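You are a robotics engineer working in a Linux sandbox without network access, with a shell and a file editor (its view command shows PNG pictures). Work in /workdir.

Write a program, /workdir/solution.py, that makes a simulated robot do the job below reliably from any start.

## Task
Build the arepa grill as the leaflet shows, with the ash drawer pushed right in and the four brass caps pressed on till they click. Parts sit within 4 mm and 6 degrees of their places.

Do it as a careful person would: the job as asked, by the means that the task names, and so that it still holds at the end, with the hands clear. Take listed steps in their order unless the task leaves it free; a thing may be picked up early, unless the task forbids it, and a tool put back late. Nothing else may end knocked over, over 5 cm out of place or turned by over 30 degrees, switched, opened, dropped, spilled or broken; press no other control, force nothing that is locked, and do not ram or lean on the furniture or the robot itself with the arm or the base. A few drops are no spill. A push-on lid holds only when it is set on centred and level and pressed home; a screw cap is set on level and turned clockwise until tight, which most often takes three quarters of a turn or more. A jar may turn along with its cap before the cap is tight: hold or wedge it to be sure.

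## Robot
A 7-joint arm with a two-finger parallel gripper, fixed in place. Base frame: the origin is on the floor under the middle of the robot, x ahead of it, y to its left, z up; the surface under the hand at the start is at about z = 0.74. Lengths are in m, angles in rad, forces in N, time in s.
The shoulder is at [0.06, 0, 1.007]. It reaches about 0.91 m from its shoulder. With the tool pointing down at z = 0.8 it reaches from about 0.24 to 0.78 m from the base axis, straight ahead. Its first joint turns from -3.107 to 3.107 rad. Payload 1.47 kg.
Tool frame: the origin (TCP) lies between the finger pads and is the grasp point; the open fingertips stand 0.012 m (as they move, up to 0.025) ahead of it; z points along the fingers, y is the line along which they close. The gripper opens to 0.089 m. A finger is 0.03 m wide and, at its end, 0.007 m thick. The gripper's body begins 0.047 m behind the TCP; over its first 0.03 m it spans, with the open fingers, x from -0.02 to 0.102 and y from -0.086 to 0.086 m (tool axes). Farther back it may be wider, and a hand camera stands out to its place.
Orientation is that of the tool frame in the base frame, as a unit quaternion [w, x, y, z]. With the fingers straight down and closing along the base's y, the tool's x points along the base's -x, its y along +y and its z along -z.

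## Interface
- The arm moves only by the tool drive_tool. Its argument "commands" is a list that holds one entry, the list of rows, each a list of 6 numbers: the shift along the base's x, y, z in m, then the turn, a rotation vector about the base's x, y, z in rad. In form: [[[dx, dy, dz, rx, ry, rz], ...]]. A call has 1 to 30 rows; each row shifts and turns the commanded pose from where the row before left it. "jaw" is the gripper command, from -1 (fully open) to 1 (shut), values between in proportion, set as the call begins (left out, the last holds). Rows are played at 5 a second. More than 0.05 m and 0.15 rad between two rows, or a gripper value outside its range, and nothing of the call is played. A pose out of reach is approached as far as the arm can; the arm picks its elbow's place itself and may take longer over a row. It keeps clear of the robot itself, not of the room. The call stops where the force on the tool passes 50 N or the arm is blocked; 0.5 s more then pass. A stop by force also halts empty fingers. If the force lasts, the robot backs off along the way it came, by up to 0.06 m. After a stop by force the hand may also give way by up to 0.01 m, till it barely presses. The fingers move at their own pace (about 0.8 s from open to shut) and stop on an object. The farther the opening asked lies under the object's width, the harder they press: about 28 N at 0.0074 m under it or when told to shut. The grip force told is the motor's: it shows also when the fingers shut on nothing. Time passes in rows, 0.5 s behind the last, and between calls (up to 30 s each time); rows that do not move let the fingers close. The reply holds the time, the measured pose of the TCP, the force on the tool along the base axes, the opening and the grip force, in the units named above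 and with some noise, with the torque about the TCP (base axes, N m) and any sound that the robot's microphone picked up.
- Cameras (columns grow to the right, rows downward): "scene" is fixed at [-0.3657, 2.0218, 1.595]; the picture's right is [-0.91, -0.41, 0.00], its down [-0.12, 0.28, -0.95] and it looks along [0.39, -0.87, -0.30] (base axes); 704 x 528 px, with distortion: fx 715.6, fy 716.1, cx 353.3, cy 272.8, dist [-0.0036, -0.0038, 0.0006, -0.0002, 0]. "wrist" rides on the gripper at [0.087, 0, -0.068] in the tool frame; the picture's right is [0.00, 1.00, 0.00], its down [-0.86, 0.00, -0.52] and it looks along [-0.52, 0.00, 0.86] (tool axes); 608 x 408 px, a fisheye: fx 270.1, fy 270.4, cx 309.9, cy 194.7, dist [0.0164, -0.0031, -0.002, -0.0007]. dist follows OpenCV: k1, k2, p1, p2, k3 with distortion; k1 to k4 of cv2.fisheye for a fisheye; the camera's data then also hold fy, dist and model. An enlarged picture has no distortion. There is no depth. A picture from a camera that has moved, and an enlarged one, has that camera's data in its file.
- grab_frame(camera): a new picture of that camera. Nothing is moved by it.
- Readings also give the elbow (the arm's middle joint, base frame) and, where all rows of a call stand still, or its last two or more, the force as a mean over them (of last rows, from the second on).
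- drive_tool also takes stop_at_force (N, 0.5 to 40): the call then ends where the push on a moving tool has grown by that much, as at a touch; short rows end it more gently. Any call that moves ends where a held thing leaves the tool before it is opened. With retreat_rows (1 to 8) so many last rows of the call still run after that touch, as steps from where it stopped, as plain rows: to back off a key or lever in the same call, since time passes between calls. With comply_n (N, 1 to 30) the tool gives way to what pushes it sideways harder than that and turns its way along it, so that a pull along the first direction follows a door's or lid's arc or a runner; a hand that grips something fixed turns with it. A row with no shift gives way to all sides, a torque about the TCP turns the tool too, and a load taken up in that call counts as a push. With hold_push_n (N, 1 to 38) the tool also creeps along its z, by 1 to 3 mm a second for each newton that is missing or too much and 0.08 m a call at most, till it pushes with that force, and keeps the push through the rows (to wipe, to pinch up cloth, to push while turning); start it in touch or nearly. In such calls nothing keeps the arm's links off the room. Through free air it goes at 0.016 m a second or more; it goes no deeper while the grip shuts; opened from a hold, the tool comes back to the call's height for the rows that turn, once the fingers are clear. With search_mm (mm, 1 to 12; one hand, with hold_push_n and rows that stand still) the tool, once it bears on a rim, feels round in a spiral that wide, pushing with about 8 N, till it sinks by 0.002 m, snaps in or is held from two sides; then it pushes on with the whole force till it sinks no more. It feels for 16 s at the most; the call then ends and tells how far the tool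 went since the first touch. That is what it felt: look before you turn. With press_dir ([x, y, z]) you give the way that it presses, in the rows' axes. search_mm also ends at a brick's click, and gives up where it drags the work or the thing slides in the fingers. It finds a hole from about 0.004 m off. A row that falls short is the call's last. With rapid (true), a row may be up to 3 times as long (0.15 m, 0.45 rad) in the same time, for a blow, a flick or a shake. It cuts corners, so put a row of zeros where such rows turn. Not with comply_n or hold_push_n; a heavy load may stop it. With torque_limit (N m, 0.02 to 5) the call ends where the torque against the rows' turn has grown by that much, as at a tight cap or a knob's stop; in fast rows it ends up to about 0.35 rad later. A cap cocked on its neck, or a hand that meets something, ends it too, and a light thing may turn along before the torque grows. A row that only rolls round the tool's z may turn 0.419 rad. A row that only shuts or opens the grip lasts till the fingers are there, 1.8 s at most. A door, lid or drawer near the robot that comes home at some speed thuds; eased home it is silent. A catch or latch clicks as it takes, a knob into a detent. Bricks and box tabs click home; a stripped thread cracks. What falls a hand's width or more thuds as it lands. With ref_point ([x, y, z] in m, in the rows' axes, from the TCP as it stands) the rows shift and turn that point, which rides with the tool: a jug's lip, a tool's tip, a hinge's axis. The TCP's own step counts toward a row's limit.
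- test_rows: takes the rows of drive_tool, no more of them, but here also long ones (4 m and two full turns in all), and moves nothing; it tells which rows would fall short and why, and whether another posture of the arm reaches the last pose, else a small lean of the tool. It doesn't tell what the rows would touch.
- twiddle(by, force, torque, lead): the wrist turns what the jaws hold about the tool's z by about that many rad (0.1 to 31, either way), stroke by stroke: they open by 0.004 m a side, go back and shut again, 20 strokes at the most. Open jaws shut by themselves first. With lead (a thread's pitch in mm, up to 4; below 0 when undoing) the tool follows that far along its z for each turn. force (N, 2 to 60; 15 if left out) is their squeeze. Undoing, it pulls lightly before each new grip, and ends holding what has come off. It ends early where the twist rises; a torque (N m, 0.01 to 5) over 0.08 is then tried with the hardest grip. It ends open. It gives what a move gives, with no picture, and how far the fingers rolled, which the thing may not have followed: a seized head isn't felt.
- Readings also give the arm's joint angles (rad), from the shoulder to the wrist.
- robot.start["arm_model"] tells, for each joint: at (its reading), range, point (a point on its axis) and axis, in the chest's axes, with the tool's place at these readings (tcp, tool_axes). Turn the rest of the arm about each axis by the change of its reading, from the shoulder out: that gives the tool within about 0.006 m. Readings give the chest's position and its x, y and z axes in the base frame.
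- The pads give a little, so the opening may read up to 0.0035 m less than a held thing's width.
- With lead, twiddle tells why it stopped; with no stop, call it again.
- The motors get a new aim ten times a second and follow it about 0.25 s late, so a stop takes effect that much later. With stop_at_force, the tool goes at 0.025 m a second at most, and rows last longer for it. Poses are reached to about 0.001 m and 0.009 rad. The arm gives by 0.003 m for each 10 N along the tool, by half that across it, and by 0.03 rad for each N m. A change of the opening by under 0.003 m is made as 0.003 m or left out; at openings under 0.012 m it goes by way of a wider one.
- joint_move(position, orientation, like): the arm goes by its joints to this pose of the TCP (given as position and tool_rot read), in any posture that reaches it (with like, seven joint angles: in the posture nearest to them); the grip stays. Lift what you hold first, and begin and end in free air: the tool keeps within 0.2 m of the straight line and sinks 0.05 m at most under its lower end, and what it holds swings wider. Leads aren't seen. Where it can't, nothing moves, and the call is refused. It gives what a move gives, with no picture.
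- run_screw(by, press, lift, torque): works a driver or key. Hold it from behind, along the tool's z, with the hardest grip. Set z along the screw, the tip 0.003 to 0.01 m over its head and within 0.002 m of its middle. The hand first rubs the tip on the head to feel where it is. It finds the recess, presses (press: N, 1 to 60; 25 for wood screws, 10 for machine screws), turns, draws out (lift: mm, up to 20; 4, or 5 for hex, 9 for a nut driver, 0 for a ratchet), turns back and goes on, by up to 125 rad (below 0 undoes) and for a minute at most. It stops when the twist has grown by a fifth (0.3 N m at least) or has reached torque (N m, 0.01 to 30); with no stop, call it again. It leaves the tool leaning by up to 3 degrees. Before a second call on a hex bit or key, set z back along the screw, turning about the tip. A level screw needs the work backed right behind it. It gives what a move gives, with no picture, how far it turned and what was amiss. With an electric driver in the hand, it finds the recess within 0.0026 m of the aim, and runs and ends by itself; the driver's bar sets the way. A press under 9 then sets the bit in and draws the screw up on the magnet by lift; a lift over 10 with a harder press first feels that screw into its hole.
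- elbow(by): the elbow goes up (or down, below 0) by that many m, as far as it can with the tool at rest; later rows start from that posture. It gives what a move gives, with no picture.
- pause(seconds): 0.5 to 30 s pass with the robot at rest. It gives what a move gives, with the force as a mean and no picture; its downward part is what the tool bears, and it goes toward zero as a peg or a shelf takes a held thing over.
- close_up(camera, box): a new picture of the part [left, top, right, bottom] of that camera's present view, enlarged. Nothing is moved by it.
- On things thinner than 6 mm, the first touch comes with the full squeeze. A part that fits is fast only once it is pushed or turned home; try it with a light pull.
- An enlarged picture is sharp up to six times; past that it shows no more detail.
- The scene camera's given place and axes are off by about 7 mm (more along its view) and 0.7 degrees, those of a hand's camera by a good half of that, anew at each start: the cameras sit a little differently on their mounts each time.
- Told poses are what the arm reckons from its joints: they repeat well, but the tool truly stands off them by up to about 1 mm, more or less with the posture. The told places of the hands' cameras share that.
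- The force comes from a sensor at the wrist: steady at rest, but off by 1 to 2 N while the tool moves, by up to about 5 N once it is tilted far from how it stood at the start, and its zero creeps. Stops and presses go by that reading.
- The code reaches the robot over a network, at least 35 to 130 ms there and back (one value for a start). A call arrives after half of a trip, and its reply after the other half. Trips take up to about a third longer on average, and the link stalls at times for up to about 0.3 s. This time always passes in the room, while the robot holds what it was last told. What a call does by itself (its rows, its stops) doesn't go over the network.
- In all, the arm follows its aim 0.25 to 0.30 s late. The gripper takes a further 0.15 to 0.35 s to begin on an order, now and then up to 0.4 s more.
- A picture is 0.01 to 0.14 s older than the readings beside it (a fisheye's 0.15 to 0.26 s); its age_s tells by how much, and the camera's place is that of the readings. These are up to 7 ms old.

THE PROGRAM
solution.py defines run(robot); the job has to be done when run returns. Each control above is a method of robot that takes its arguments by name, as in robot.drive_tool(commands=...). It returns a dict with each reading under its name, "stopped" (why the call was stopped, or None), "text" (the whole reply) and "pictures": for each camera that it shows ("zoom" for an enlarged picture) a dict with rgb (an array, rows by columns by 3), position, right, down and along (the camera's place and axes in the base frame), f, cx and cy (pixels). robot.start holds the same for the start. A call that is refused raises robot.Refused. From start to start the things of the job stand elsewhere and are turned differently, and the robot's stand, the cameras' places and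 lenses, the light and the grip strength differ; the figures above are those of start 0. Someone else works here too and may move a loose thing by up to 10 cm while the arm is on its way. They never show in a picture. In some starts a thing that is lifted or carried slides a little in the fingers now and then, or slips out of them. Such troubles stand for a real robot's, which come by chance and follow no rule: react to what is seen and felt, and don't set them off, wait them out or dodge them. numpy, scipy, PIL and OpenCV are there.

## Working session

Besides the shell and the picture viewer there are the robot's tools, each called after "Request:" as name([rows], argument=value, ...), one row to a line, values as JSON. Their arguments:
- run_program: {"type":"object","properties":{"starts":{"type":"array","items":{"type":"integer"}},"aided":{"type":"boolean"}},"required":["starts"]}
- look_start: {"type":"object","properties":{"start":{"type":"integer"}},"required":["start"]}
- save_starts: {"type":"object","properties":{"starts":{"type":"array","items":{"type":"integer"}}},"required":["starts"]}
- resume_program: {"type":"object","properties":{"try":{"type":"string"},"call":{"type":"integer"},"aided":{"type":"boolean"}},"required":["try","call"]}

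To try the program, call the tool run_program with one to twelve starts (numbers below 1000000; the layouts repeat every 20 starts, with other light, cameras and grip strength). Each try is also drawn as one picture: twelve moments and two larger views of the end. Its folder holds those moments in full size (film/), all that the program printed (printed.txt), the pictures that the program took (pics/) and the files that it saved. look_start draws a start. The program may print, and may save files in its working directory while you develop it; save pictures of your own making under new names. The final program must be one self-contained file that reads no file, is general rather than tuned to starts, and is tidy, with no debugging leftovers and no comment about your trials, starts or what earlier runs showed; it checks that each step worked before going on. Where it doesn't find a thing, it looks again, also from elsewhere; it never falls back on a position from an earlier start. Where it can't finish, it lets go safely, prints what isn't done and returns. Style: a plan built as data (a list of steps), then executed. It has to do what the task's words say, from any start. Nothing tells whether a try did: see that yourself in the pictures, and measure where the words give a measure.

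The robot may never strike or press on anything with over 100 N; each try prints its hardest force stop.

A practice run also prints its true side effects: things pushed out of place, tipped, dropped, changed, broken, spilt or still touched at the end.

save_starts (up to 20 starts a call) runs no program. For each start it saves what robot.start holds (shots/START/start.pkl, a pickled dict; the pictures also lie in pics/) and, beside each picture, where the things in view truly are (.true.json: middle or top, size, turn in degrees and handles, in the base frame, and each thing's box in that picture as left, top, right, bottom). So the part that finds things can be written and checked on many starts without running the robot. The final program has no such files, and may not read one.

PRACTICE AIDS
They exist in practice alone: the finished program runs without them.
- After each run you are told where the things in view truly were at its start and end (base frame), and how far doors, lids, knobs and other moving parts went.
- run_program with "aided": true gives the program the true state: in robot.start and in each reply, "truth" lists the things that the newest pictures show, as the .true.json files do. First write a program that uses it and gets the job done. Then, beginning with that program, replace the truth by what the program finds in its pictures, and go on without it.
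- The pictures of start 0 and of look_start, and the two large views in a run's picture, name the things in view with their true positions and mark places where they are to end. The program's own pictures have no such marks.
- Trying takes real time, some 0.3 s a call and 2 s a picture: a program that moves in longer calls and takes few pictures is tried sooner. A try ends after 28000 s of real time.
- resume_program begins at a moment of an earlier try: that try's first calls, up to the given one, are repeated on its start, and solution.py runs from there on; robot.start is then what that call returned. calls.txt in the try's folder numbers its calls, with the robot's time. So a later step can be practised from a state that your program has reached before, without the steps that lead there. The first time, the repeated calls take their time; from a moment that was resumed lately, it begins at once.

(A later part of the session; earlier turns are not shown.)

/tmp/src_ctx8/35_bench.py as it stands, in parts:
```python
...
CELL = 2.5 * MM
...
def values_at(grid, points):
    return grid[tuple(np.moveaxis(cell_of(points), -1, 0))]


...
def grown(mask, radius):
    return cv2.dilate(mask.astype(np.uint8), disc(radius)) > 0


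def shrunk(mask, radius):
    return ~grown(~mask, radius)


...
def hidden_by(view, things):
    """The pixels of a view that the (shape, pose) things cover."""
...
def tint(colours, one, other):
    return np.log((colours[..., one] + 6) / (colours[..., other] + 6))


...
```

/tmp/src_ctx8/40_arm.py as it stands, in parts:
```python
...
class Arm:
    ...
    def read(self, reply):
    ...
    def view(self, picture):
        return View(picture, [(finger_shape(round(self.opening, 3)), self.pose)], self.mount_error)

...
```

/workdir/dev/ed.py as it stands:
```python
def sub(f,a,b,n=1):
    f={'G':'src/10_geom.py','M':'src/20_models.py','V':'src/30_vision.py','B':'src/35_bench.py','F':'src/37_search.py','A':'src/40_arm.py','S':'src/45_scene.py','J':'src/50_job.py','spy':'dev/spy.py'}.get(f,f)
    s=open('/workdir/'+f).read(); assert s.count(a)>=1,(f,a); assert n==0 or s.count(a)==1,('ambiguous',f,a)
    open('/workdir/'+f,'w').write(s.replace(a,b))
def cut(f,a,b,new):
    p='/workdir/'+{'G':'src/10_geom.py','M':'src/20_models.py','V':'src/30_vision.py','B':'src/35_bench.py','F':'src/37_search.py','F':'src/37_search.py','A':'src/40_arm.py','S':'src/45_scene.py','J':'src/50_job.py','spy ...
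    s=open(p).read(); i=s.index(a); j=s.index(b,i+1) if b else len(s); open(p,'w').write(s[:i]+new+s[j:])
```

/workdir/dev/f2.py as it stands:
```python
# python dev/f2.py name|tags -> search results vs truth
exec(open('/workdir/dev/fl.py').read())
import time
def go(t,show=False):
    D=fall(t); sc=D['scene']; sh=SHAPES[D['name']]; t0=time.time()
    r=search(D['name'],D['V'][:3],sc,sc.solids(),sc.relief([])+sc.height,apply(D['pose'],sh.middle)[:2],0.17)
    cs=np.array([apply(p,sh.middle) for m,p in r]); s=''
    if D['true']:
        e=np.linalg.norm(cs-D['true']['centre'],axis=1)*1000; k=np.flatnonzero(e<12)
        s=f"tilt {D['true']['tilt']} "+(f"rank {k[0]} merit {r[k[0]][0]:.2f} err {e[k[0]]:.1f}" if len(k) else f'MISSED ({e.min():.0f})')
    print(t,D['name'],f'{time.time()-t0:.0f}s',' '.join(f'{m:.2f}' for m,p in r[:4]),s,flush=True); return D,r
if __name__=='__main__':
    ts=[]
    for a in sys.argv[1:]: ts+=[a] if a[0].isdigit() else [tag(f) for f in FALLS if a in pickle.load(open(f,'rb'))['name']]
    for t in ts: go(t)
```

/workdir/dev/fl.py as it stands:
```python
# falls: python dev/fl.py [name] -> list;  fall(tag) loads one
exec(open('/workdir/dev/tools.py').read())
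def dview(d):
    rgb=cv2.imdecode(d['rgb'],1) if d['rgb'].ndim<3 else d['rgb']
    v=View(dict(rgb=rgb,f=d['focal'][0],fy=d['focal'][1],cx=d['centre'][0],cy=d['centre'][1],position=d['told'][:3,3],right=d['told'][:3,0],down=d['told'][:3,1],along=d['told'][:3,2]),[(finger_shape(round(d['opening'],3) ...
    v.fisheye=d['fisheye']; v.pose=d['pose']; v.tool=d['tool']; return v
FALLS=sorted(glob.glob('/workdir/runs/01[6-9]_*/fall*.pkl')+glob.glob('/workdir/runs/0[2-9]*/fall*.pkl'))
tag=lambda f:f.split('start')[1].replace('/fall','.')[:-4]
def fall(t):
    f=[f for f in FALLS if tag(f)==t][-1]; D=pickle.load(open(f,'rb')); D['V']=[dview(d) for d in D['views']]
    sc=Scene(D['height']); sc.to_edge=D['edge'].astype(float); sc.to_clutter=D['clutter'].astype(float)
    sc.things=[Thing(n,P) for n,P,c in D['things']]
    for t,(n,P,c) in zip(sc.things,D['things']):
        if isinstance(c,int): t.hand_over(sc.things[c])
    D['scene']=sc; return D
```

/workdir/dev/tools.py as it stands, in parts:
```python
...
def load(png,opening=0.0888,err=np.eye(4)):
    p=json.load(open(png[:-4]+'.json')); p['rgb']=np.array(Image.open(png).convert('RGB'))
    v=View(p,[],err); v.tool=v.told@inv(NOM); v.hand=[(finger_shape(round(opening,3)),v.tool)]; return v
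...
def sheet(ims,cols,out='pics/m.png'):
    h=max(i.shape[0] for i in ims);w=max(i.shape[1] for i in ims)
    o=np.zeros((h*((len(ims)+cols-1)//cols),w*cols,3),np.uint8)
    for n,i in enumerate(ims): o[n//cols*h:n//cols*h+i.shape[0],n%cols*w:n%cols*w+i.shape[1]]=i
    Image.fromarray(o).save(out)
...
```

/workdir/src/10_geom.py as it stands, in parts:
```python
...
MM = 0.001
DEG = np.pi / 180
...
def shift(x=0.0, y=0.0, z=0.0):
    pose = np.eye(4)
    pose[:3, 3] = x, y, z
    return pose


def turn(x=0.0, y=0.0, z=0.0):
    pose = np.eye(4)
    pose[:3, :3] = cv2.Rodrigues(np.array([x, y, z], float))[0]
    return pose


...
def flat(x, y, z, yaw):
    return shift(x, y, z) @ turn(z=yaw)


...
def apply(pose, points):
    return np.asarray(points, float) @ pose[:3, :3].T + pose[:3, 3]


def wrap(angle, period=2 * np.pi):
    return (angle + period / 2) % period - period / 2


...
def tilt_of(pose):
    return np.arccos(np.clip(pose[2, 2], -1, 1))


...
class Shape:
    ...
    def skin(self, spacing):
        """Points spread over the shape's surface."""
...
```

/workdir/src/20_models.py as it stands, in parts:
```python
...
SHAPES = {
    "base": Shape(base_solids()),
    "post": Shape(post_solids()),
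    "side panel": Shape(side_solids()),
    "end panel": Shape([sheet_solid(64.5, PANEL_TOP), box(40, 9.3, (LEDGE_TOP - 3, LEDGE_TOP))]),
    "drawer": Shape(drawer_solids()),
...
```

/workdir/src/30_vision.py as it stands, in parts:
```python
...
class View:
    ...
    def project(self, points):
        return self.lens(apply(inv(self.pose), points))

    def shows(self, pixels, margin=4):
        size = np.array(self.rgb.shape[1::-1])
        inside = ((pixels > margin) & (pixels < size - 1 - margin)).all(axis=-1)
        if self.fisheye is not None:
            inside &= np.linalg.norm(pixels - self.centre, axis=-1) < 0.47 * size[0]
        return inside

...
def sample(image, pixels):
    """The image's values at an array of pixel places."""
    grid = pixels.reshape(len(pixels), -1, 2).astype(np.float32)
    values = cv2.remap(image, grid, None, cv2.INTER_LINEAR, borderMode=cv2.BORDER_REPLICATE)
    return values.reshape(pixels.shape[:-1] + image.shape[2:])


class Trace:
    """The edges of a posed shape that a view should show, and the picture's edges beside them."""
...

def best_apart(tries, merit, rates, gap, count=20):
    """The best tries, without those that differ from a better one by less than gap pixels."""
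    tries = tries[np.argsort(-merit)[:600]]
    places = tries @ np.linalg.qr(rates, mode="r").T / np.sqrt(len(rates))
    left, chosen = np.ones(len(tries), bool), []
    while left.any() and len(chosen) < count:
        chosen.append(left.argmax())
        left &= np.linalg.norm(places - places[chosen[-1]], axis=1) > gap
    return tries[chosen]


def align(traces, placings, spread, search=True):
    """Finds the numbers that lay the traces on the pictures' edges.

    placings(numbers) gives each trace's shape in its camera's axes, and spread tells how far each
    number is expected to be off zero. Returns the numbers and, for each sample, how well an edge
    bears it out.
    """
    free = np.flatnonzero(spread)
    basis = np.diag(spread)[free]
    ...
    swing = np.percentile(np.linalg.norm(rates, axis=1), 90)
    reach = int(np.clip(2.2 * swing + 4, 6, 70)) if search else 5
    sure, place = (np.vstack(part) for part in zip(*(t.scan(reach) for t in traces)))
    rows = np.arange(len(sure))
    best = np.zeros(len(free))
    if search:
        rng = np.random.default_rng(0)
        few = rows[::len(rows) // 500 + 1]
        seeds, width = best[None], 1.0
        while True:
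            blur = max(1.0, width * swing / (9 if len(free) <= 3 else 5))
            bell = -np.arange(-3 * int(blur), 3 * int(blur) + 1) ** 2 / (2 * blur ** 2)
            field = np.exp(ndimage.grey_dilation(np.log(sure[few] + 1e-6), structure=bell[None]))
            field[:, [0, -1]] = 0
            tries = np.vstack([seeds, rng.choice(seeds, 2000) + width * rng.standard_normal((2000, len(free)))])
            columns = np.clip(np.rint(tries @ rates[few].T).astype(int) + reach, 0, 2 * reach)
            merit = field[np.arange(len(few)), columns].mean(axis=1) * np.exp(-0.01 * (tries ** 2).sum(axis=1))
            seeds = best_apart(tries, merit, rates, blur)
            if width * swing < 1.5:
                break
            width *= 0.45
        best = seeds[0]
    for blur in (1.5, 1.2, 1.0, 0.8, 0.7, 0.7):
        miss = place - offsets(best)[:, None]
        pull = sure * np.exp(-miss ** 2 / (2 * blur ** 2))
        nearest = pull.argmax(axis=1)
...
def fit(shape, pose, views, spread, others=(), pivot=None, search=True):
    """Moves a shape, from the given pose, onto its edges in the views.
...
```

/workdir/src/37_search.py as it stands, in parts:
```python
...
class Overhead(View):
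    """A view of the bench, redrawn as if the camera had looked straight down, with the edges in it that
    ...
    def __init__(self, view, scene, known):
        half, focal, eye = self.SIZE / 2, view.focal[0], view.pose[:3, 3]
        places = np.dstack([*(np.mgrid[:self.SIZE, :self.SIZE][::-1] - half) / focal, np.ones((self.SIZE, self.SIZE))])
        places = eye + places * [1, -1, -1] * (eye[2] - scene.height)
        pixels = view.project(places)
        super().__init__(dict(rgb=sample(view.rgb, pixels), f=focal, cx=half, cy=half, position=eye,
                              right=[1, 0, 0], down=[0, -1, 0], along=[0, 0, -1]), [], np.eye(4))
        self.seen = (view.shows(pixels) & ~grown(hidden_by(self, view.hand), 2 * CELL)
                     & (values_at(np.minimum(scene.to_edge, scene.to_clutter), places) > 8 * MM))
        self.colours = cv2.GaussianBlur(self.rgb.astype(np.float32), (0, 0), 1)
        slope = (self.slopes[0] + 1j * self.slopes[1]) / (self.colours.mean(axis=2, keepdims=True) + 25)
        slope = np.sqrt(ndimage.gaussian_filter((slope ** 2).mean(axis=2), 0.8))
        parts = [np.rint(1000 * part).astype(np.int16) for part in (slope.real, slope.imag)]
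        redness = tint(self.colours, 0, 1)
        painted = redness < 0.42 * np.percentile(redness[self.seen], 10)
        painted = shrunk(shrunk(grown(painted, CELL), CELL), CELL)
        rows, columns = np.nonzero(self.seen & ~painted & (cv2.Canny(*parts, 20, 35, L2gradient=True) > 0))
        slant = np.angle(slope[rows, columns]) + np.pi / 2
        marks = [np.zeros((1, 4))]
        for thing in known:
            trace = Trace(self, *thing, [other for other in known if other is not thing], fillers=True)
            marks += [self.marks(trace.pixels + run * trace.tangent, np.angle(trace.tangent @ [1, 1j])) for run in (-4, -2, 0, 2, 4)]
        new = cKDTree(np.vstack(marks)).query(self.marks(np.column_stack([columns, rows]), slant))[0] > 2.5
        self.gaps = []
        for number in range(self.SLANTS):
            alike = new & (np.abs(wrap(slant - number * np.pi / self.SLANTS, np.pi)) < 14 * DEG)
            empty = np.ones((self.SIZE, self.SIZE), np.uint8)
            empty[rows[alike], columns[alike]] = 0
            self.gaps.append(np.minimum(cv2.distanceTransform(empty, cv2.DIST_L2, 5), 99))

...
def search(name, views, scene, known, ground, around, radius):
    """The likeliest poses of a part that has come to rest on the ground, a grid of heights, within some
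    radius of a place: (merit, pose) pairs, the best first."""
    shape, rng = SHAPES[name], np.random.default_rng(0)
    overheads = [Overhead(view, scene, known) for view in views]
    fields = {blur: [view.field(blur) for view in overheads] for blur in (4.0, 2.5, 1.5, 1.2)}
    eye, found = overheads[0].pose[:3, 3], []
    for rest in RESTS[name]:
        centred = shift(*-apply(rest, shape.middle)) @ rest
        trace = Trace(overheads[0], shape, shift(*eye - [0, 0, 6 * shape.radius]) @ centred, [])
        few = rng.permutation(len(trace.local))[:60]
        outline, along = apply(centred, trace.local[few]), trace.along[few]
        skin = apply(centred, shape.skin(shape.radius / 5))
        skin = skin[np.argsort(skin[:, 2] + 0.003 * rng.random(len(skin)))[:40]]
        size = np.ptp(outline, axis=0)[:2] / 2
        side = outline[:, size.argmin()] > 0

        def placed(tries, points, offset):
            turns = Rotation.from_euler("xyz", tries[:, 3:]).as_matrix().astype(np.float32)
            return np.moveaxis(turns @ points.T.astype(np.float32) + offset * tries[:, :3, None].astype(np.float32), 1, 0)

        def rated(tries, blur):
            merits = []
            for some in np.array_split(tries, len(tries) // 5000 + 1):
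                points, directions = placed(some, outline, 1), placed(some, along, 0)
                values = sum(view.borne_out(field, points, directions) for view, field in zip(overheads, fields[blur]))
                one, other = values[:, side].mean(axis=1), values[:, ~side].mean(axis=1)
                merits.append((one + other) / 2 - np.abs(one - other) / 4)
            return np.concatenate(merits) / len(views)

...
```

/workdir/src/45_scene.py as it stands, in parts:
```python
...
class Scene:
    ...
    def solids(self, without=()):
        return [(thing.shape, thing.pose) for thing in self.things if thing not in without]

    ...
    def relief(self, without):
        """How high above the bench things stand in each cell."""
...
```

View /workdir/pics/m.png

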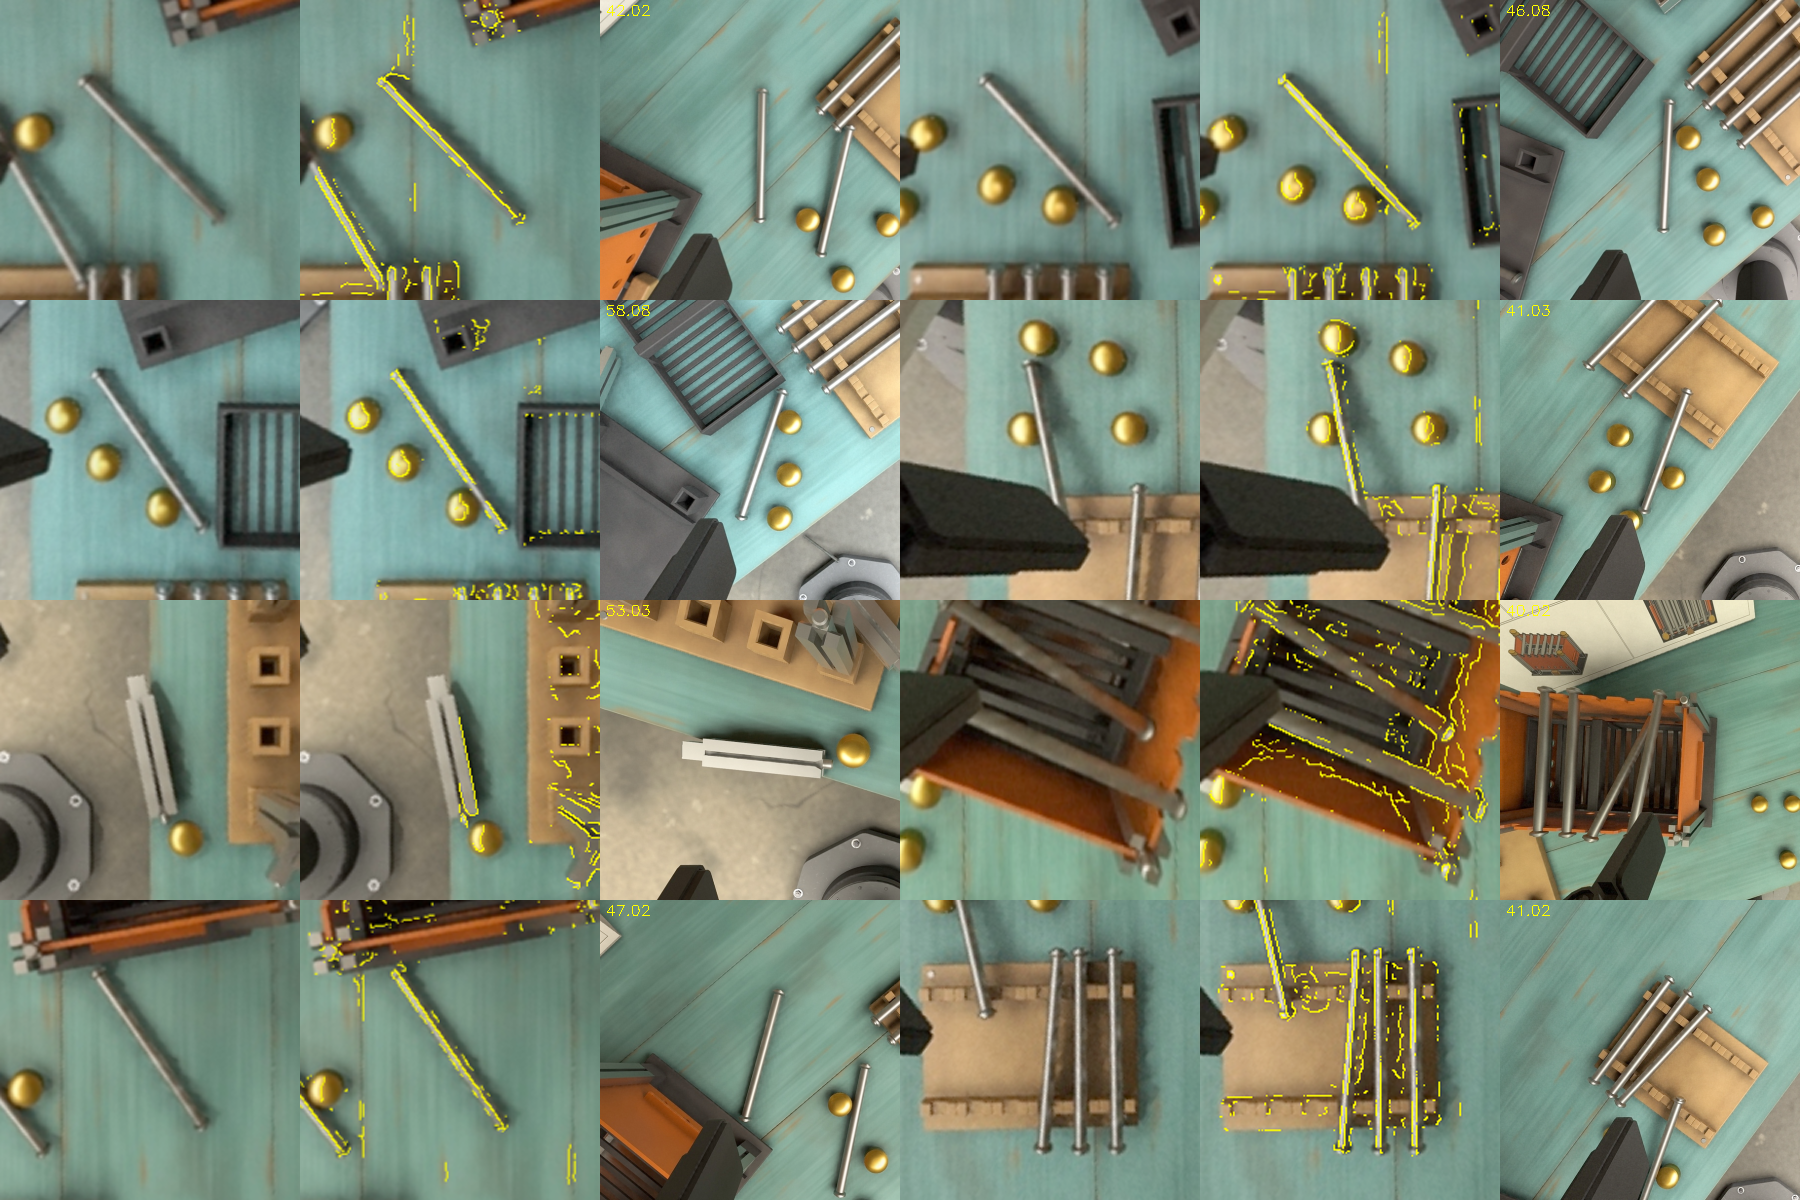

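```bash
cd /workdir; python - <<'EOF'
exec(open('/workdir/dev/ed.py').read())
sub('F',"""        self.seen = (view.shows(pixels) & ~grown(hidden_by(self, view.hand), 2 * CELL)
                     & (values_at(np.minimum(scene.to_edge, scene.to_clutter), places) > 8 * MM))
""","""        self.seen = view.shows(pixels) & ~grown(hidden_by(self, view.hand), 2 * CELL) & (values_at(scene.to_clutter, places) > 0)
""")
sub('F',"painted = shrunk(shrunk(grown(painted, CELL), CELL), CELL)","painted = shrunk(grown(painted, CELL), 5 * CELL)")
sub('F',"for blur in (4.0, 2.5, 1.5, 1.2)}","""for blur in ((4.0, 3.0, 2.5) if name == "bar" else (4.0, 2.5, 1.5, 1.2))}""")
sub('F',"return np.concatenate(merits) / len(views)","return np.concatenate(merits) / len(views) * (values_at(scene.to_edge, tries) > -10 * MM) * (tries[:, 2] > lowest)")
sub('F',"        side = outline","        lowest = scene.height - skin[:, 2].min() - 2 * MM\n        side = outline")
EOF
export OMP_NUM_THREADS=1 OPENBLAS_NUM_THREADS=1; (python dev/f2.py post  > /tmp/a.txt 2>&1 &  python dev/f2.py bar > /tmp/b.txt 2>&1; wait); cat /tmp/a.txt /tmp/b.txt | grep tilt | grep -v "tilt 0"
cat > dev/f5.py <<'EOF'
exec(open('/workdir/dev/fl.py').read())
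ims=[]
for t in sys.argv[1:]:
    D=fall(t); o=Overhead(D['V'][0],D['scene'],[]); c=o.colours
    a,b=tint(c,1,2),tint(c,0,1); p=np.percentile(b[o.seen],10)
    m=np.dstack([np.clip((a-b*0.8)/0.8,0,1)]*3)*255
    ims+=[cv2.resize(x.astype(np.uint8),(450,450)) for x in (o.rgb,m)]; cv2.putText(ims[-1],f'{t} {p:.2f}',(5,15),0,.5,(255,255,0),1)
sheet(ims,4)
EOF
python dev/f5.py 40.07 42.06 43.05 46.10 47.04 50.06
```

```text
44.01 post 4s 0.38 0.29 0.29 0.28 tilt 93 rank 0 merit 0.38 err 4.0
44.02 post 4s 0.38 0.37 0.28 0.27 tilt 95 rank 0 merit 0.38 err 1.3
46.02 post 4s 0.50 0.38 0.27 0.27 tilt 84 rank 0 merit 0.50 err 1.7
46.04 post 3s 0.54 0.40 0.32 0.30 tilt 93 rank 0 merit 0.54 err 0.7
53.02 post 4s 0.35 0.30 0.29 0.28 tilt 90 rank 0 merit 0.35 err 1.5
53.03 post 4s 0.43 0.41 0.34 0.34 tilt 90 rank 0 merit 0.43 err 0.8
53.04 post 4s 0.48 0.35 0.35 0.34 tilt 81 rank 6 merit 0.32 err 3.2
56.01 post 4s 0.43 0.35 0.35 0.31 tilt 90 rank 0 merit 0.43 err 1.2
56.02 post 4s 0.46 0.39 0.37 0.35 tilt 90 rank 0 merit 0.46 err 2.9
58.01 post 4s 0.32 0.25 0.24 0.21 tilt 90 rank 0 merit 0.32 err 1.4
58.02 post 3s 0.45 0.39 0.31 0.30 tilt 113 rank 0 merit 0.45 err 2.1
58.04 post 4s 0.48 0.39 0.37 0.34 tilt 90 rank 0 merit 0.48 err 2.1
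40.01 bar 5s 0.31 0.30 0.29 0.28 tilt 28 rank 0 merit 0.31 err 11.1
40.02 bar 4s 0.30 0.29 0.29 0.29 tilt 12 MISSED (166)
41.01 bar 3s 0.29 0.29 0.28 0.28 tilt 57 rank 0 merit 0.29 err 6.4
41.02 bar 3s 0.32 0.29 0.29 0.28 tilt 12 rank 5 merit 0.27 err 7.6
41.03 bar 3s 0.30 0.29 0.29 0.29 tilt 35 rank 6 merit 0.28 err 8.6
42.01 bar 3s 0.44 0.38 0.37 0.36 tilt 50 rank 1 merit 0.38 err 2.6
42.02 bar 3s 0.34 0.32 0.31 0.31 tilt 114 rank 3 merit 0.31 err 9.1
42.03 bar 3s 0.38 0.38 0.37 0.37 tilt 39 rank 11 merit 0.32 err 7.4
43.01 bar 3s 0.34 0.34 0.34 0.33 tilt 47 rank 0 merit 0.34 err 7.0
43.02 bar 3s 0.43 0.43 0.39 0.39 tilt 11 rank 0 merit 0.43 err 1.1
46.07 bar 3s 0.45 0.44 0.39 0.38 tilt 176 rank 0 merit 0.45 err 3.7
46.08 bar 4s 0.35 0.34 0.31 0.30 tilt 39 rank 0 merit 0.35 err 7.8
47.01 bar 3s 0.26 0.26 0.26 0.25 tilt 13 rank 0 merit 0.26 err 1.7
47.02 bar 3s 0.29 0.29 0.29 0.29 tilt 167 rank 0 merit 0.29 err 9.8
50.01 bar 3s 0.40 0.39 0.39 0.37 tilt 48 rank 0 merit 0.40 err 5.5
50.02 bar 3s 0.38 0.37 0.34 0.33 tilt 52 rank 0 merit 0.38 err 3.7
53.07 bar 3s 0.38 0.37 0.34 0.34 tilt 11 rank 0 merit 0.38 err 3.8
53.08 bar 3s 0.43 0.42 0.41 0.41 tilt 83 rank 0 merit 0.43 err 2.9
58.07 bar 3s 0.21 0.20 0.20 0.20 tilt 155 MISSED (727)
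58.08 bar 3s 0.33 0.30 0.30 0.29 tilt 21 rank 0 merit 0.33 err 5.3
```

View /workdir/pics/m.png

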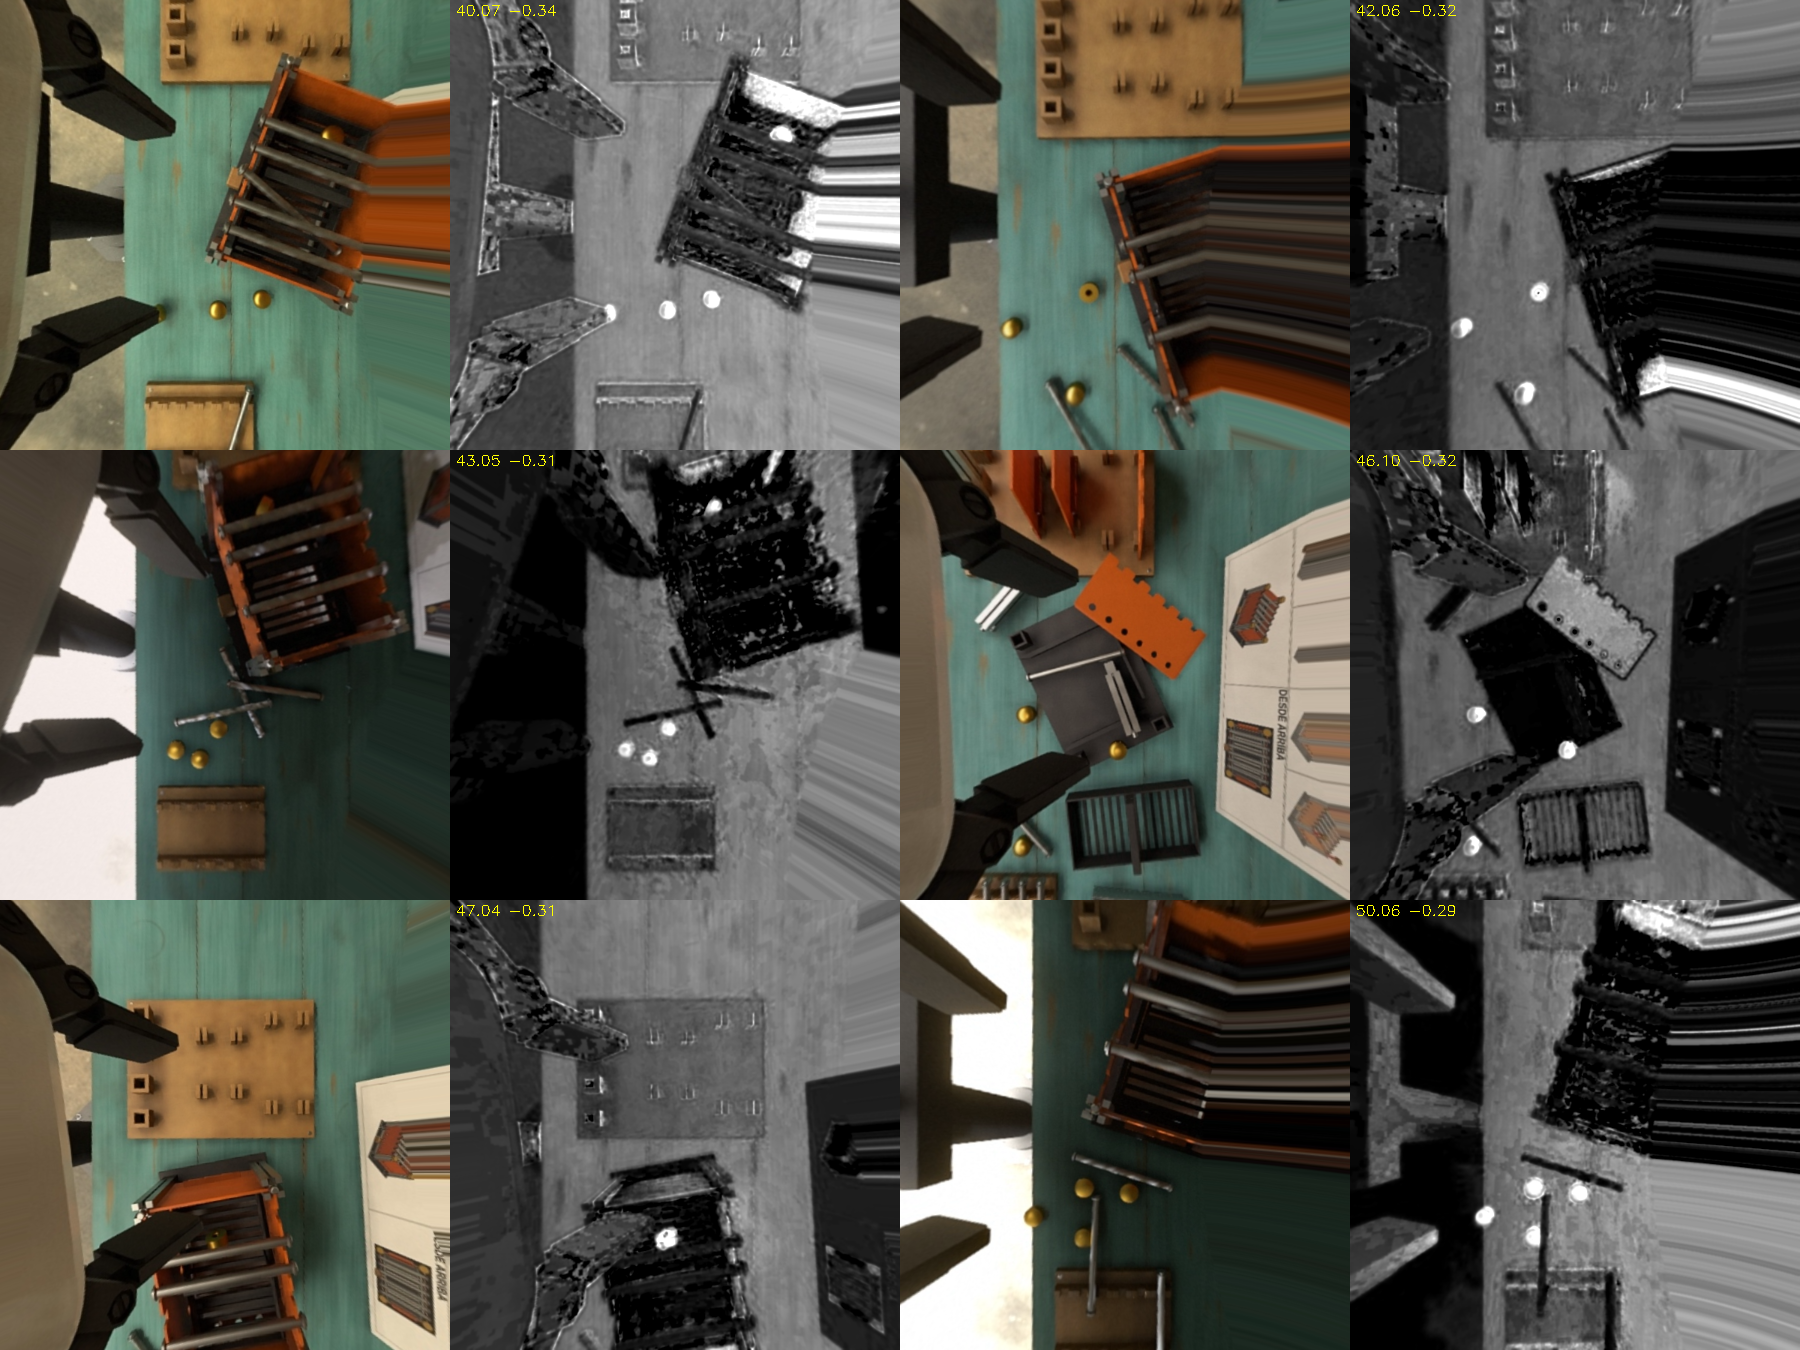

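```bash
cd /workdir; cat > src/37_search.py <<'EOF'

# ----------------------------------------------------------------------- parts that have fallen

def resting(name, x=0, y=0):
    """A part's pose, turned by so many degrees, with its middle over the origin and its lowest point on it."""
    shape, pose = SHAPES[name], turn(x * DEG, y * DEG)
    return shift(*-apply(pose, shape.middle)[:2], -apply(pose, shape.corners)[:, 2].min()) @ pose


# The ways in which each part can lie on level ground, the handiest first.
RESTS = {name: [resting(name, *angles) for angles in turns] for name, turns in {
    "post": [(0, 90)], "side panel": [(90, 0)], "end panel": [(90, 0)], "drawer": [(0, 0), (-90, 0), (180, 0)],
    "grate": [(0, 0)], "bar": [(0, 0)], "cap": [(0, 0), (0, 90), (0, 180)]}.items()}


class Overhead(View):
    """A view of the bench, redrawn as if the camera had looked straight down, with the edges and the brass
    in it that belong neither to the bench's paint nor to a known thing."""

    SIZE, SLANTS = 600, 12

    def __init__(self, view, scene, known):
        half, focal, eye = self.SIZE / 2, view.focal[0], view.pose[:3, 3]
        places = np.dstack([*(np.mgrid[:self.SIZE, :self.SIZE][::-1] - half) / focal, np.ones((self.SIZE, self.SIZE))])
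        places = eye + places * [1, -1, -1] * (eye[2] - scene.height)
        pixels = view.project(places)
        super().__init__(dict(rgb=sample(view.rgb, pixels), f=focal, cx=half, cy=half, position=eye,
                              right=[1, 0, 0], down=[0, -1, 0], along=[0, 0, -1]), [], np.eye(4))
        self.seen = view.shows(pixels) & ~grown(hidden_by(self, view.hand), 2 * CELL) & (values_at(scene.to_clutter, places) > 0)
        colours = cv2.GaussianBlur(self.rgb.astype(np.float32), (0, 0), 1)
        redness, known_caps = tint(colours, 0, 1), hidden_by(self, [thing for thing in known if thing[0] is SHAPES["cap"]])
        brass = (tint(colours, 1, 2) - 0.8 * redness > 0.55) & (np.abs(redness - 0.25) < 0.35)
        self.brass = cv2.GaussianBlur((brass & self.seen & ~grown(known_caps, 2 * CELL)).astype(np.float32), (0, 0), 5)
        painted = shrunk(grown(redness < 0.42 * np.percentile(redness[self.seen], 10), CELL), 5 * CELL)
        slope = (self.slopes[0] + 1j * self.slopes[1]) / (colours.mean(axis=2, keepdims=True) + 25)
        slope = np.sqrt(ndimage.gaussian_filter((slope ** 2).mean(axis=2), 0.8))
        lines = cv2.Canny(*(np.rint(1000 * part).astype(np.int16) for part in (slope.real, slope.imag)), 20, 35, L2gradient=True)
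        rows, columns = np.nonzero(self.seen & ~painted & (lines > 0))
        slant = np.angle(slope[rows, columns]) + np.pi / 2
        marks = [np.zeros((1, 4))]
        for thing in known:
            trace = Trace(self, *thing, [other for other in known if other is not thing], fillers=True)
            marks += [self.marks(trace.pixels + run * trace.tangent, np.angle(trace.tangent @ [1, 1j])) for run in range(-4, 5, 2)]
        new = cKDTree(np.vstack(marks)).query(self.marks(np.column_stack([columns, rows]), slant))[0] > 2.5
        self.gaps = []
        for number in range(self.SLANTS):
            alike = new & (np.abs(wrap(slant - number * np.pi / self.SLANTS, np.pi)) < 14 * DEG)
            empty = np.ones((self.SIZE, self.SIZE), np.uint8)
            empty[rows[alike], columns[alike]] = 0
            self.gaps.append(np.minimum(cv2.distanceTransform(empty, cv2.DIST_L2, 5), 99))
        self.blur = self.field = None

    @staticmethod
    def marks(pixels, slants):
        return np.column_stack([pixels, 2.5 * np.cos(2 * slants), 2.5 * np.sin(2 * slants)])

    def cells(self, x, y, z):
        return tuple(np.clip(self.focal[0] * part / z + self.SIZE / 2 + 0.5, 0, self.SIZE - 1).astype(int) for part in (y, -x))

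    def brass_at(self, points):
        return self.brass[self.cells(*(points - self.pose[:3, 3]).T)]

    def edges_at(self, points, along, blur):
        """How much nearer than is usual thereabouts an edge runs to each point, in that point's direction."""
        if blur != self.blur:
            near = [np.exp(-gap ** 2 / (2 * blur ** 2)) for gap in self.gaps]
            self.blur, self.field = blur, np.array([(some - cv2.blur(some, (31, 31))) * self.seen for some in near])
        x, y, z = points - self.pose[:3, 3, None, None].astype(np.float32)
        slant = np.arctan2(along[1] * z - along[2] * y, along[2] * x - along[0] * z)
        return self.field[(np.rint(slant * self.SLANTS / np.pi).astype(int) % self.SLANTS, *self.cells(x, y, z))]


class Hunt:
    """A search for a part that lies more or less in one of its RESTS. A try is the place of the part's
    middle, two tilts and a yaw."""

    def __init__(self, name, rest, overheads, scene):
        shape, view = SHAPES[name], overheads[0]
        self.name, self.overheads, self.scene, self.rng = name, overheads, scene, np.random.default_rng(0)
        self.centred = shift(*-apply(rest, shape.middle)) @ rest
        trace = Trace(view, shape, shift(*view.pose[:3, 3] - [0, 0, 6 * shape.radius]) @ self.centred, [])
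        few = self.rng.permutation(len(trace.local))[:60]
        self.outline, self.along = apply(self.centred, trace.local[few]), trace.along[few]
        skin = apply(self.centred, shape.skin(shape.radius / 5))
        self.underside = skin[np.argsort(skin[:, 2] + 3 * MM * self.rng.random(len(skin)))[:40]]
        self.lowest = scene.height - skin[:, 2].min()
        size = np.ptp(self.outline, axis=0)[:2] / 2
        self.one_side = self.outline[:, size.argmin()] > 0
        self.free = np.r_[1, 1, 1, size[::-1] > 20 * MM, 1]
        self.scale = np.r_[1, 1, 1.5, 1.5 / np.maximum(size[::-1], 20 * MM), 1 / np.hypot(*size)] * MM

    @staticmethod
    def placed(tries, points, shifted=True):
        turned = Rotation.from_euler("xyz", tries[:, 3:]).as_matrix() @ points.T + shifted * tries[:, :3, None]
        return np.moveaxis(turned.astype(np.float32), 1, 0)

    def strewn(self, around, radius, ground, count=5000):
        """Tries round a place, most of them resting on the ground, which is a grid of heights."""
        rng, tries = self.rng, np.zeros((count, 6))
        tries[:, :2] = around + radius * rng.uniform(-1, 1, (count, 2)) * rng.random((count, 1)) ** 0.3
        tries[:, 3:5] = rng.laplace(0, 9 * DEG, (count, 2)) * (rng.random((count, 1)) < 0.7) * self.free[3:5]
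        tries[:, 5] = rng.uniform(-np.pi, np.pi, count)
        points = np.moveaxis(self.placed(tries, self.underside), 0, -1)
        above = (values_at(ground, points) - points[..., 2]).max(axis=1) - self.lowest
        tries[:, 2] = self.lowest + above * np.minimum(5 * rng.random(count), 1)
        return tries

    def merits(self, tries, blur):
        points, along = self.placed(tries, self.outline), self.placed(tries, self.along, shifted=False)
        values = np.mean([view.edges_at(points, along, blur) for view in self.overheads], axis=0)
        one, other = values[:, self.one_side].mean(axis=1), values[:, ~self.one_side].mean(axis=1)
        merits = (one + other) / 2 - np.abs(one - other) / 4
        if self.name == "cap":
            merits = (merits + np.mean([view.brass_at(tries[:, :3]) for view in self.overheads], axis=0)) / 2
        return merits * (values_at(self.scene.to_edge, tries) > -10 * MM) * (tries[:, 2] > self.lowest - 2 * MM)

    def best(self, around, radius, ground):
        """The likeliest poses, as (merit, pose) pairs."""
        batches = [self.strewn(around, radius, ground) for _ in range(30)]
        for blur in np.repeat((4, 3, 2.5) if self.name == "bar" else (4, 2.5, 1.5, 1.2), 3):
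            merits = np.concatenate([self.merits(batch, blur) for batch in batches])
            tries = np.vstack(batches)
            chosen = best_apart(tries / self.scale, merits, 14, int(15 * blur + 10), 4000)
            seeds, size = tries[chosen], (50, len(chosen), 6)
            steps = [self.rng.standard_normal(size) * self.rng.choice([0, 0.6, 1.5], size) for _ in range(4)]
            batches = [seeds, *(np.vstack(seeds + blur * self.free * self.scale * step) for step in steps)]
        return [(merit, flat(*seed[:3], seed[5]) @ turn(y=seed[4]) @ turn(x=seed[3]) @ self.centred)
                for merit, seed in zip(merits[chosen], seeds)]


def fit_fallen(name, pose, views, known):
    """Fits a part that may lie tilted to views from several sides."""
    shape = SHAPES[name]
    spread = np.r_[np.full(3, 3.5 * MM), 2.5 * MM / np.sqrt(np.var(shape.corners, axis=0).sum() - np.var(shape.corners, axis=0))]
    spread = np.minimum(spread, 9 * DEG) * [1, 1, 1, 1, name != "bar", name != "cap"]
    return fit(shape, pose, views, spread, known, pivot=shift(*shape.middle))


def fallen_poses(name, views, scene, known, ground, around, radius):
    """The likeliest poses of a part that has come to rest round a place, as (merit, pose) pairs."""
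    overheads = [Overhead(view, scene, known) for view in views]
    found = [pair for rest in RESTS[name] for pair in Hunt(name, rest, overheads, scene).best(around, radius, ground)[:8]]
    return sorted(found, key=lambda pair: -pair[0])[:10]
EOF
python - <<'EOF'
exec(open('/workdir/dev/ed.py').read())
cut('V','def best_apart(','def align(','''def best_apart(places, merit, gap, count, pool):
    """The numbers of the best tries, without those whose place is within a gap of a better one's."""
    order = np.argsort(-merit)[:pool]
    places, left, chosen = places[order], np.ones(len(order), bool), []
    while left.any() and len(chosen) < count:
        chosen.append(left.argmax())
        left &= np.linalg.norm(places - places[chosen[-1]], axis=1) > gap
    return order[chosen]


''')
sub('V',"seeds = best_apart(tries, merit, rates, blur)","seeds = tries[best_apart(tries @ in_pixels, merit, blur, 20, 600)]")
sub('V',"seeds, width = best[None], 1.0","seeds, width, in_pixels = best[None], 1.0, np.linalg.qr(rates, mode=\"r\").T / np.sqrt(len(rates))")
EOF
cat > dev/f2.py <<'EOF'
# python dev/f2.py name|tags -> search results vs truth
exec(open('/workdir/dev/fl.py').read())
import time
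def go(t,show=False):
    D=fall(t); sc=D['scene']; name=D['name']; sh=SHAPES[name]; t0=time.time(); known=sc.solids()
    r=fallen_poses(name,D['V'][:3],sc,known,sc.relief([])+sc.height,apply(D['pose'],sh.middle)[:2],0.17); t1=time.time()
    fs=[(m,fit_fallen(name,p,D['V'][:3],known)) for m,p in r]; fs.sort(key=lambda x:-x[0]-x[1].support); t2=time.time()
    def desc(m,f):
        c=apply(f.pose,sh.middle); e=f"{np.linalg.norm(c-D['true']['centre'])*1000:.0f}" if D['true'] else str(((c-[0,0,sc.height])*1000).round().astype(int))
        return f"{m:.2f}+{f.support:.2f} t{tilt_of(f.pose)/DEG:.0f} e{e}"
    z=[(m,fit_fallen(name,f.pose,D['V'][3:],known)) for m,f in fs[:3]]
    print(t,name,D['true'] and D['true']['tilt'],f'{t1-t0:.0f}+{t2-t1:.0f}s',' | '.join(desc(*x) for x in fs[:3]),'==>',' | '.join(desc(*x) for x in z),flush=True); return D,fs,z
if __name__=='__main__':
    ts=[]
    for a in sys.argv[1:]: ts+=[a] if a[0].isdigit() else [tag(f) for f in FALLS if a in pickle.load(open(f,'rb'))['name']]
    for t in ts: go(t)
EOF
export OMP_NUM_THREADS=1 OPENBLAS_NUM_THREADS=1; (python dev/f2.py post drawer > /tmp/a.txt 2>&1 &  python dev/f2.py cap > /tmp/b.txt 2>&1; wait); cat /tmp/a.txt /tmp/b.txt
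```

```text
44.01 post 93 5+1s 0.38+0.76 t94 e6 | 0.28+0.70 t104 e9 | 0.27+0.70 t104 e17 ==> 0.38+0.56 t93 e5 | 0.28+0.56 t93 e5 | 0.27+0.44 t93 e15
44.02 post 95 6+1s 0.36+0.72 t92 e7 | 0.28+0.75 t85 e166 | 0.37+0.67 t92 e170 ==> 0.36+0.57 t94 e5 | 0.28+0.93 t85 e163 | 0.37+0.89 t91 e168
46.01 post 0 6+1s 0.41+0.32 t153 e114 | 0.39+0.32 t154 e131 | 0.43+0.27 t31 e101 ==> 0.41+0.32 t153 e112 | 0.39+0.35 t152 e134 | 0.43+0.27 t26 e102
46.02 post 84 5+1s 0.50+0.81 t84 e1 | 0.38+0.71 t96 e12 | 0.26+0.78 t88 e2 ==> 0.50+0.81 t84 e1 | 0.38+0.70 t96 e12 | 0.26+0.81 t84 e1
46.03 post 0 5+1s 0.41+0.32 t26 e64 | 0.43+0.28 t25 e83 | 0.43+0.27 t25 e81 ==> 0.41+0.28 t26 e64 | 0.43+0.30 t23 e82 | 0.43+0.25 t25 e76
46.04 post 93 5+1s 0.48+0.76 t83 e242 | 0.54+0.66 t93 e2 | 0.32+0.72 t90 e235 ==> 0.48+0.00 t83 e242 | 0.54+0.73 t93 e0 | 0.32+0.00 t90 e235
53.01 post 0 6+1s 0.17+0.39 t156 e122 | 0.09+0.43 t112 e140 | 0.13+0.28 t22 e16 ==> 0.17+0.45 t158 e122 | 0.09+0.44 t107 e139 | 0.13+0.23 t20 e14
53.02 post 90 5+1s 0.35+0.63 t91 e1 | 0.28+0.52 t89 e12 | 0.30+0.50 t91 e17 ==> 0.35+0.63 t90 e2 | 0.28+0.54 t90 e11 | 0.30+0.46 t89 e19
53.03 post 90 7+1s 0.43+0.72 t89 e1 | 0.41+0.68 t91 e140 | 0.34+0.67 t109 e13 ==> 0.43+0.73 t90 e1 | 0.41+0.56 t90 e141 | 0.34+0.42 t104 e9
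53.04 post 81 8+1s 0.48+0.83 t88 e169 | 0.36+0.81 t93 e161 | 0.35+0.80 t77 e173 ==> 0.48+0.71 t90 e169 | 0.36+0.70 t91 e162 | 0.35+0.67 t87 e169
56.01 post 90 8+1s 0.42+0.77 t92 e4 | 0.33+0.76 t101 e9 | 0.35+0.73 t90 e12 ==> 0.42+0.70 t90 e1 | 0.33+0.62 t92 e2 | 0.35+0.54 t90 e12
56.02 post 90 7+1s 0.43+0.70 t90 e224 | 0.45+0.64 t90 e3 | 0.36+0.56 t90 e14 ==> 0.43+0.63 t87 e227 | 0.45+0.75 t90 e1 | 0.36+0.64 t90 e13
58.01 post 90 5+1s 0.33+0.75 t91 e2 | 0.22+0.73 t89 e3 | 0.25+0.67 t90 e13 ==> 0.33+0.86 t90 e0 | 0.22+0.86 t90 e0 | 0.25+0.71 t90 e12
58.02 post 113 5+1s 0.45+0.78 t112 e1 | 0.39+0.63 t67 e12 | 0.30+0.69 t113 e26 ==> 0.45+0.82 t113 e1 | 0.39+0.63 t67 e12 | 0.30+0.51 t113 e17
58.03 post 0 5+1s 0.45+0.67 t91 e181 | 0.34+0.61 t90 e183 | 0.34+0.61 t92 e184 ==> 0.45+0.71 t90 e180 | 0.34+0.63 t89 e185 | 0.34+0.59 t91 e185
58.04 post 90 5+1s 0.48+0.80 t89 e3 | 0.39+0.78 t97 e3 | 0.32+0.76 t80 e5 ==> 0.48+0.79 t90 e1 | 0.39+0.80 t90 e1 | 0.32+0.69 t90 e1
44.07 drawer 17 14+1s 0.43+0.65 t167 e8 | 0.34+0.68 t166 e25 | 0.33+0.68 t168 e4 ==> 0.43+0.56 t162 e8 | 0.34+0.51 t170 e19 | 0.33+0.57 t163 e4
56.07 drawer 13 14+1s 0.53+0.66 t168 e3 | 0.41+0.62 t12 e2 | 0.39+0.59 t168 e34 ==> 0.53+0.75 t167 e2 | 0.41+0.62 t13 e1 | 0.39+0.66 t167 e34
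40.04 cap None 13+1s 0.61+0.79 t6 e[652  74  73] | 0.63+0.77 t6 e[652  74  73] | 0.63+0.77 t6 e[652  74  73] ==> 0.61+0.83 t1 e[650  73  77] | 0.63+0.82 t2 e[650  73  77] | 0.63+0.82 t2 e[650  73  77]
40.05 cap None 15+1s 0.85+0.83 t9 e[ 573 -162    7] | 0.85+0.82 t9 e[ 572 -162    7] | 0.84+0.81 t9 e[ 572 -162    7] ==> 0.85+0.84 t2 e[ 571 -162    9] | 0.85+0.87 t2 e[ 571 -162    9] | 0.84+0.87 t2 e[ 571 -162    9]
40.06 cap None 15+1s 0.82+0.77 t6 e[ 572 -162    8] | 0.82+0.77 t6 e[ 572 -162    8] | 0.82+0.77 t6 e[ 572 -162    8] ==> 0.82+0.92 t2 e[ 571 -162    9] | 0.82+0.92 t2 e[ 571 -162    9] | 0.82+0.91 t2 e[ 571 -162    9]
40.07 cap None 15+1s 0.82+0.77 t6 e[ 572 -162    8] | 0.83+0.76 t6 e[ 572 -162    8] | 0.83+0.76 t6 e[ 572 -162    8] ==> 0.82+0.86 t2 e[ 572 -162    8] | 0.83+0.89 t2 e[ 572 -162    8] | 0.83+0.89 t2 e[ 572 -162    8]
42.04 cap None 14+1s 0.67+0.72 t11 e[ 315 -192    9] | 0.68+0.72 t11 e[ 315 -192    9] | 0.68+0.72 t11 e[ 315 -192    9] ==> 0.67+0.72 t8 e[ 314 -192    8] | 0.68+0.72 t5 e[ 314 -192    8] | 0.68+0.71 t6 e[ 314 -192    9]
42.05 cap None 12+1s 0.39+0.96 t4 e[ 640 -212   12] | 0.39+0.96 t3 e[ 640 -212   12] | 0.38+0.96 t4 e[ 640 -212   12] ==> 0.39+0.95 t12 e[ 640 -212   13] | 0.39+0.92 t11 e[ 639 -212   13] | 0.38+0.89 t11 e[ 639 -212   13]
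42.06 cap None 13+0s 0.84+0.88 t8 e[ 432 -136   12] | 0.83+0.88 t8 e[ 432 -136   12] | 0.84+0.87 t8 e[ 432 -136   12] ==> 0.84+0.77 t3 e[ 432 -136   14] | 0.83+0.76 t2 e[ 432 -136   14] | 0.84+0.76 t1 e[ 432 -136   14]
43.04 cap None 14+1s 0.48+0.67 t82 e[545  40  84] | 0.47+0.67 t82 e[544  40  85] | 0.45+0.69 t94 e[539  44  83] ==> 0.48+0.71 t91 e[543  41  83] | 0.47+0.70 t91 e[543  41  83] | 0.45+0.64 t91 e[538  44  83]
43.05 cap None 15+1s 0.76+0.86 t3 e[ 411 -288    9] | 0.77+0.85 t3 e[ 411 -288    9] | 0.77+0.84 t3 e[ 411 -288    9] ==> 0.76+0.85 t1 e[ 411 -288   10] | 0.77+0.87 t1 e[ 411 -288    9] | 0.77+0.87 t1 e[ 411 -288   10]
46.09 cap None 13+0s 0.73+0.85 t15 e[458 -33   8] | 0.72+0.85 t14 e[458 -33   8] | 0.73+0.84 t15 e[458 -33   7] ==> 0.73+0.88 t1 e[455 -34   9] | 0.72+0.87 t2 e[455 -34   9] | 0.73+0.89 t2 e[455 -34   9]
46.10 cap None 13+1s 0.84+0.57 t9 e[607 -87  22] | 0.84+0.57 t9 e[607 -87  21] | 0.84+0.56 t9 e[606 -87  22] ==> 0.84+0.76 t0 e[606 -88  21] | 0.84+0.77 t0 e[606 -88  21] | 0.84+0.76 t0 e[606 -88  21]
47.04 cap None 17+1s 0.37+0.42 t5 e[555 -81  76] | 0.37+0.41 t5 e[555 -81  76] | 0.37+0.41 t5 e[555 -80  76] ==> 0.37+0.40 t13 e[554 -81  77] | 0.37+0.39 t13 e[554 -81  77] | 0.37+0.39 t14 e[554 -81  77]
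50.04 cap None 13+0s 0.33+0.60 t4 e[ 348 -168   10] | 0.33+0.59 t4 e[ 348 -168    9] | 0.32+0.60 t4 e[ 349 -167   10] ==> 0.33+0.64 t5 e[ 347 -168    8] | 0.33+0.66 t5 e[ 347 -168    8] | 0.32+0.70 t5 e[ 347 -168    8]
50.06 cap None 16+1s 0.85+0.79 t2 e[ 424 -123    9] | 0.85+0.77 t0 e[ 424 -123    9] | 0.85+0.77 t1 e[ 424 -123    9] ==> 0.85+0.85 t1 e[ 424 -123   10] | 0.85+0.85 t1 e[ 424 -123   10] | 0.85+0.85 t1 e[ 424 -123   10]
58.10 cap None 15+1s 0.68+0.76 t9 e[471 114   8] | 0.68+0.76 t9 e[471 114   8] | 0.68+0.75 t12 e[471 114   7] ==> 0.68+0.88 t1 e[471 113  10] | 0.68+0.88 t1 e[471 113  10] | 0.68+0.88 t1 e[471 113  10]
```

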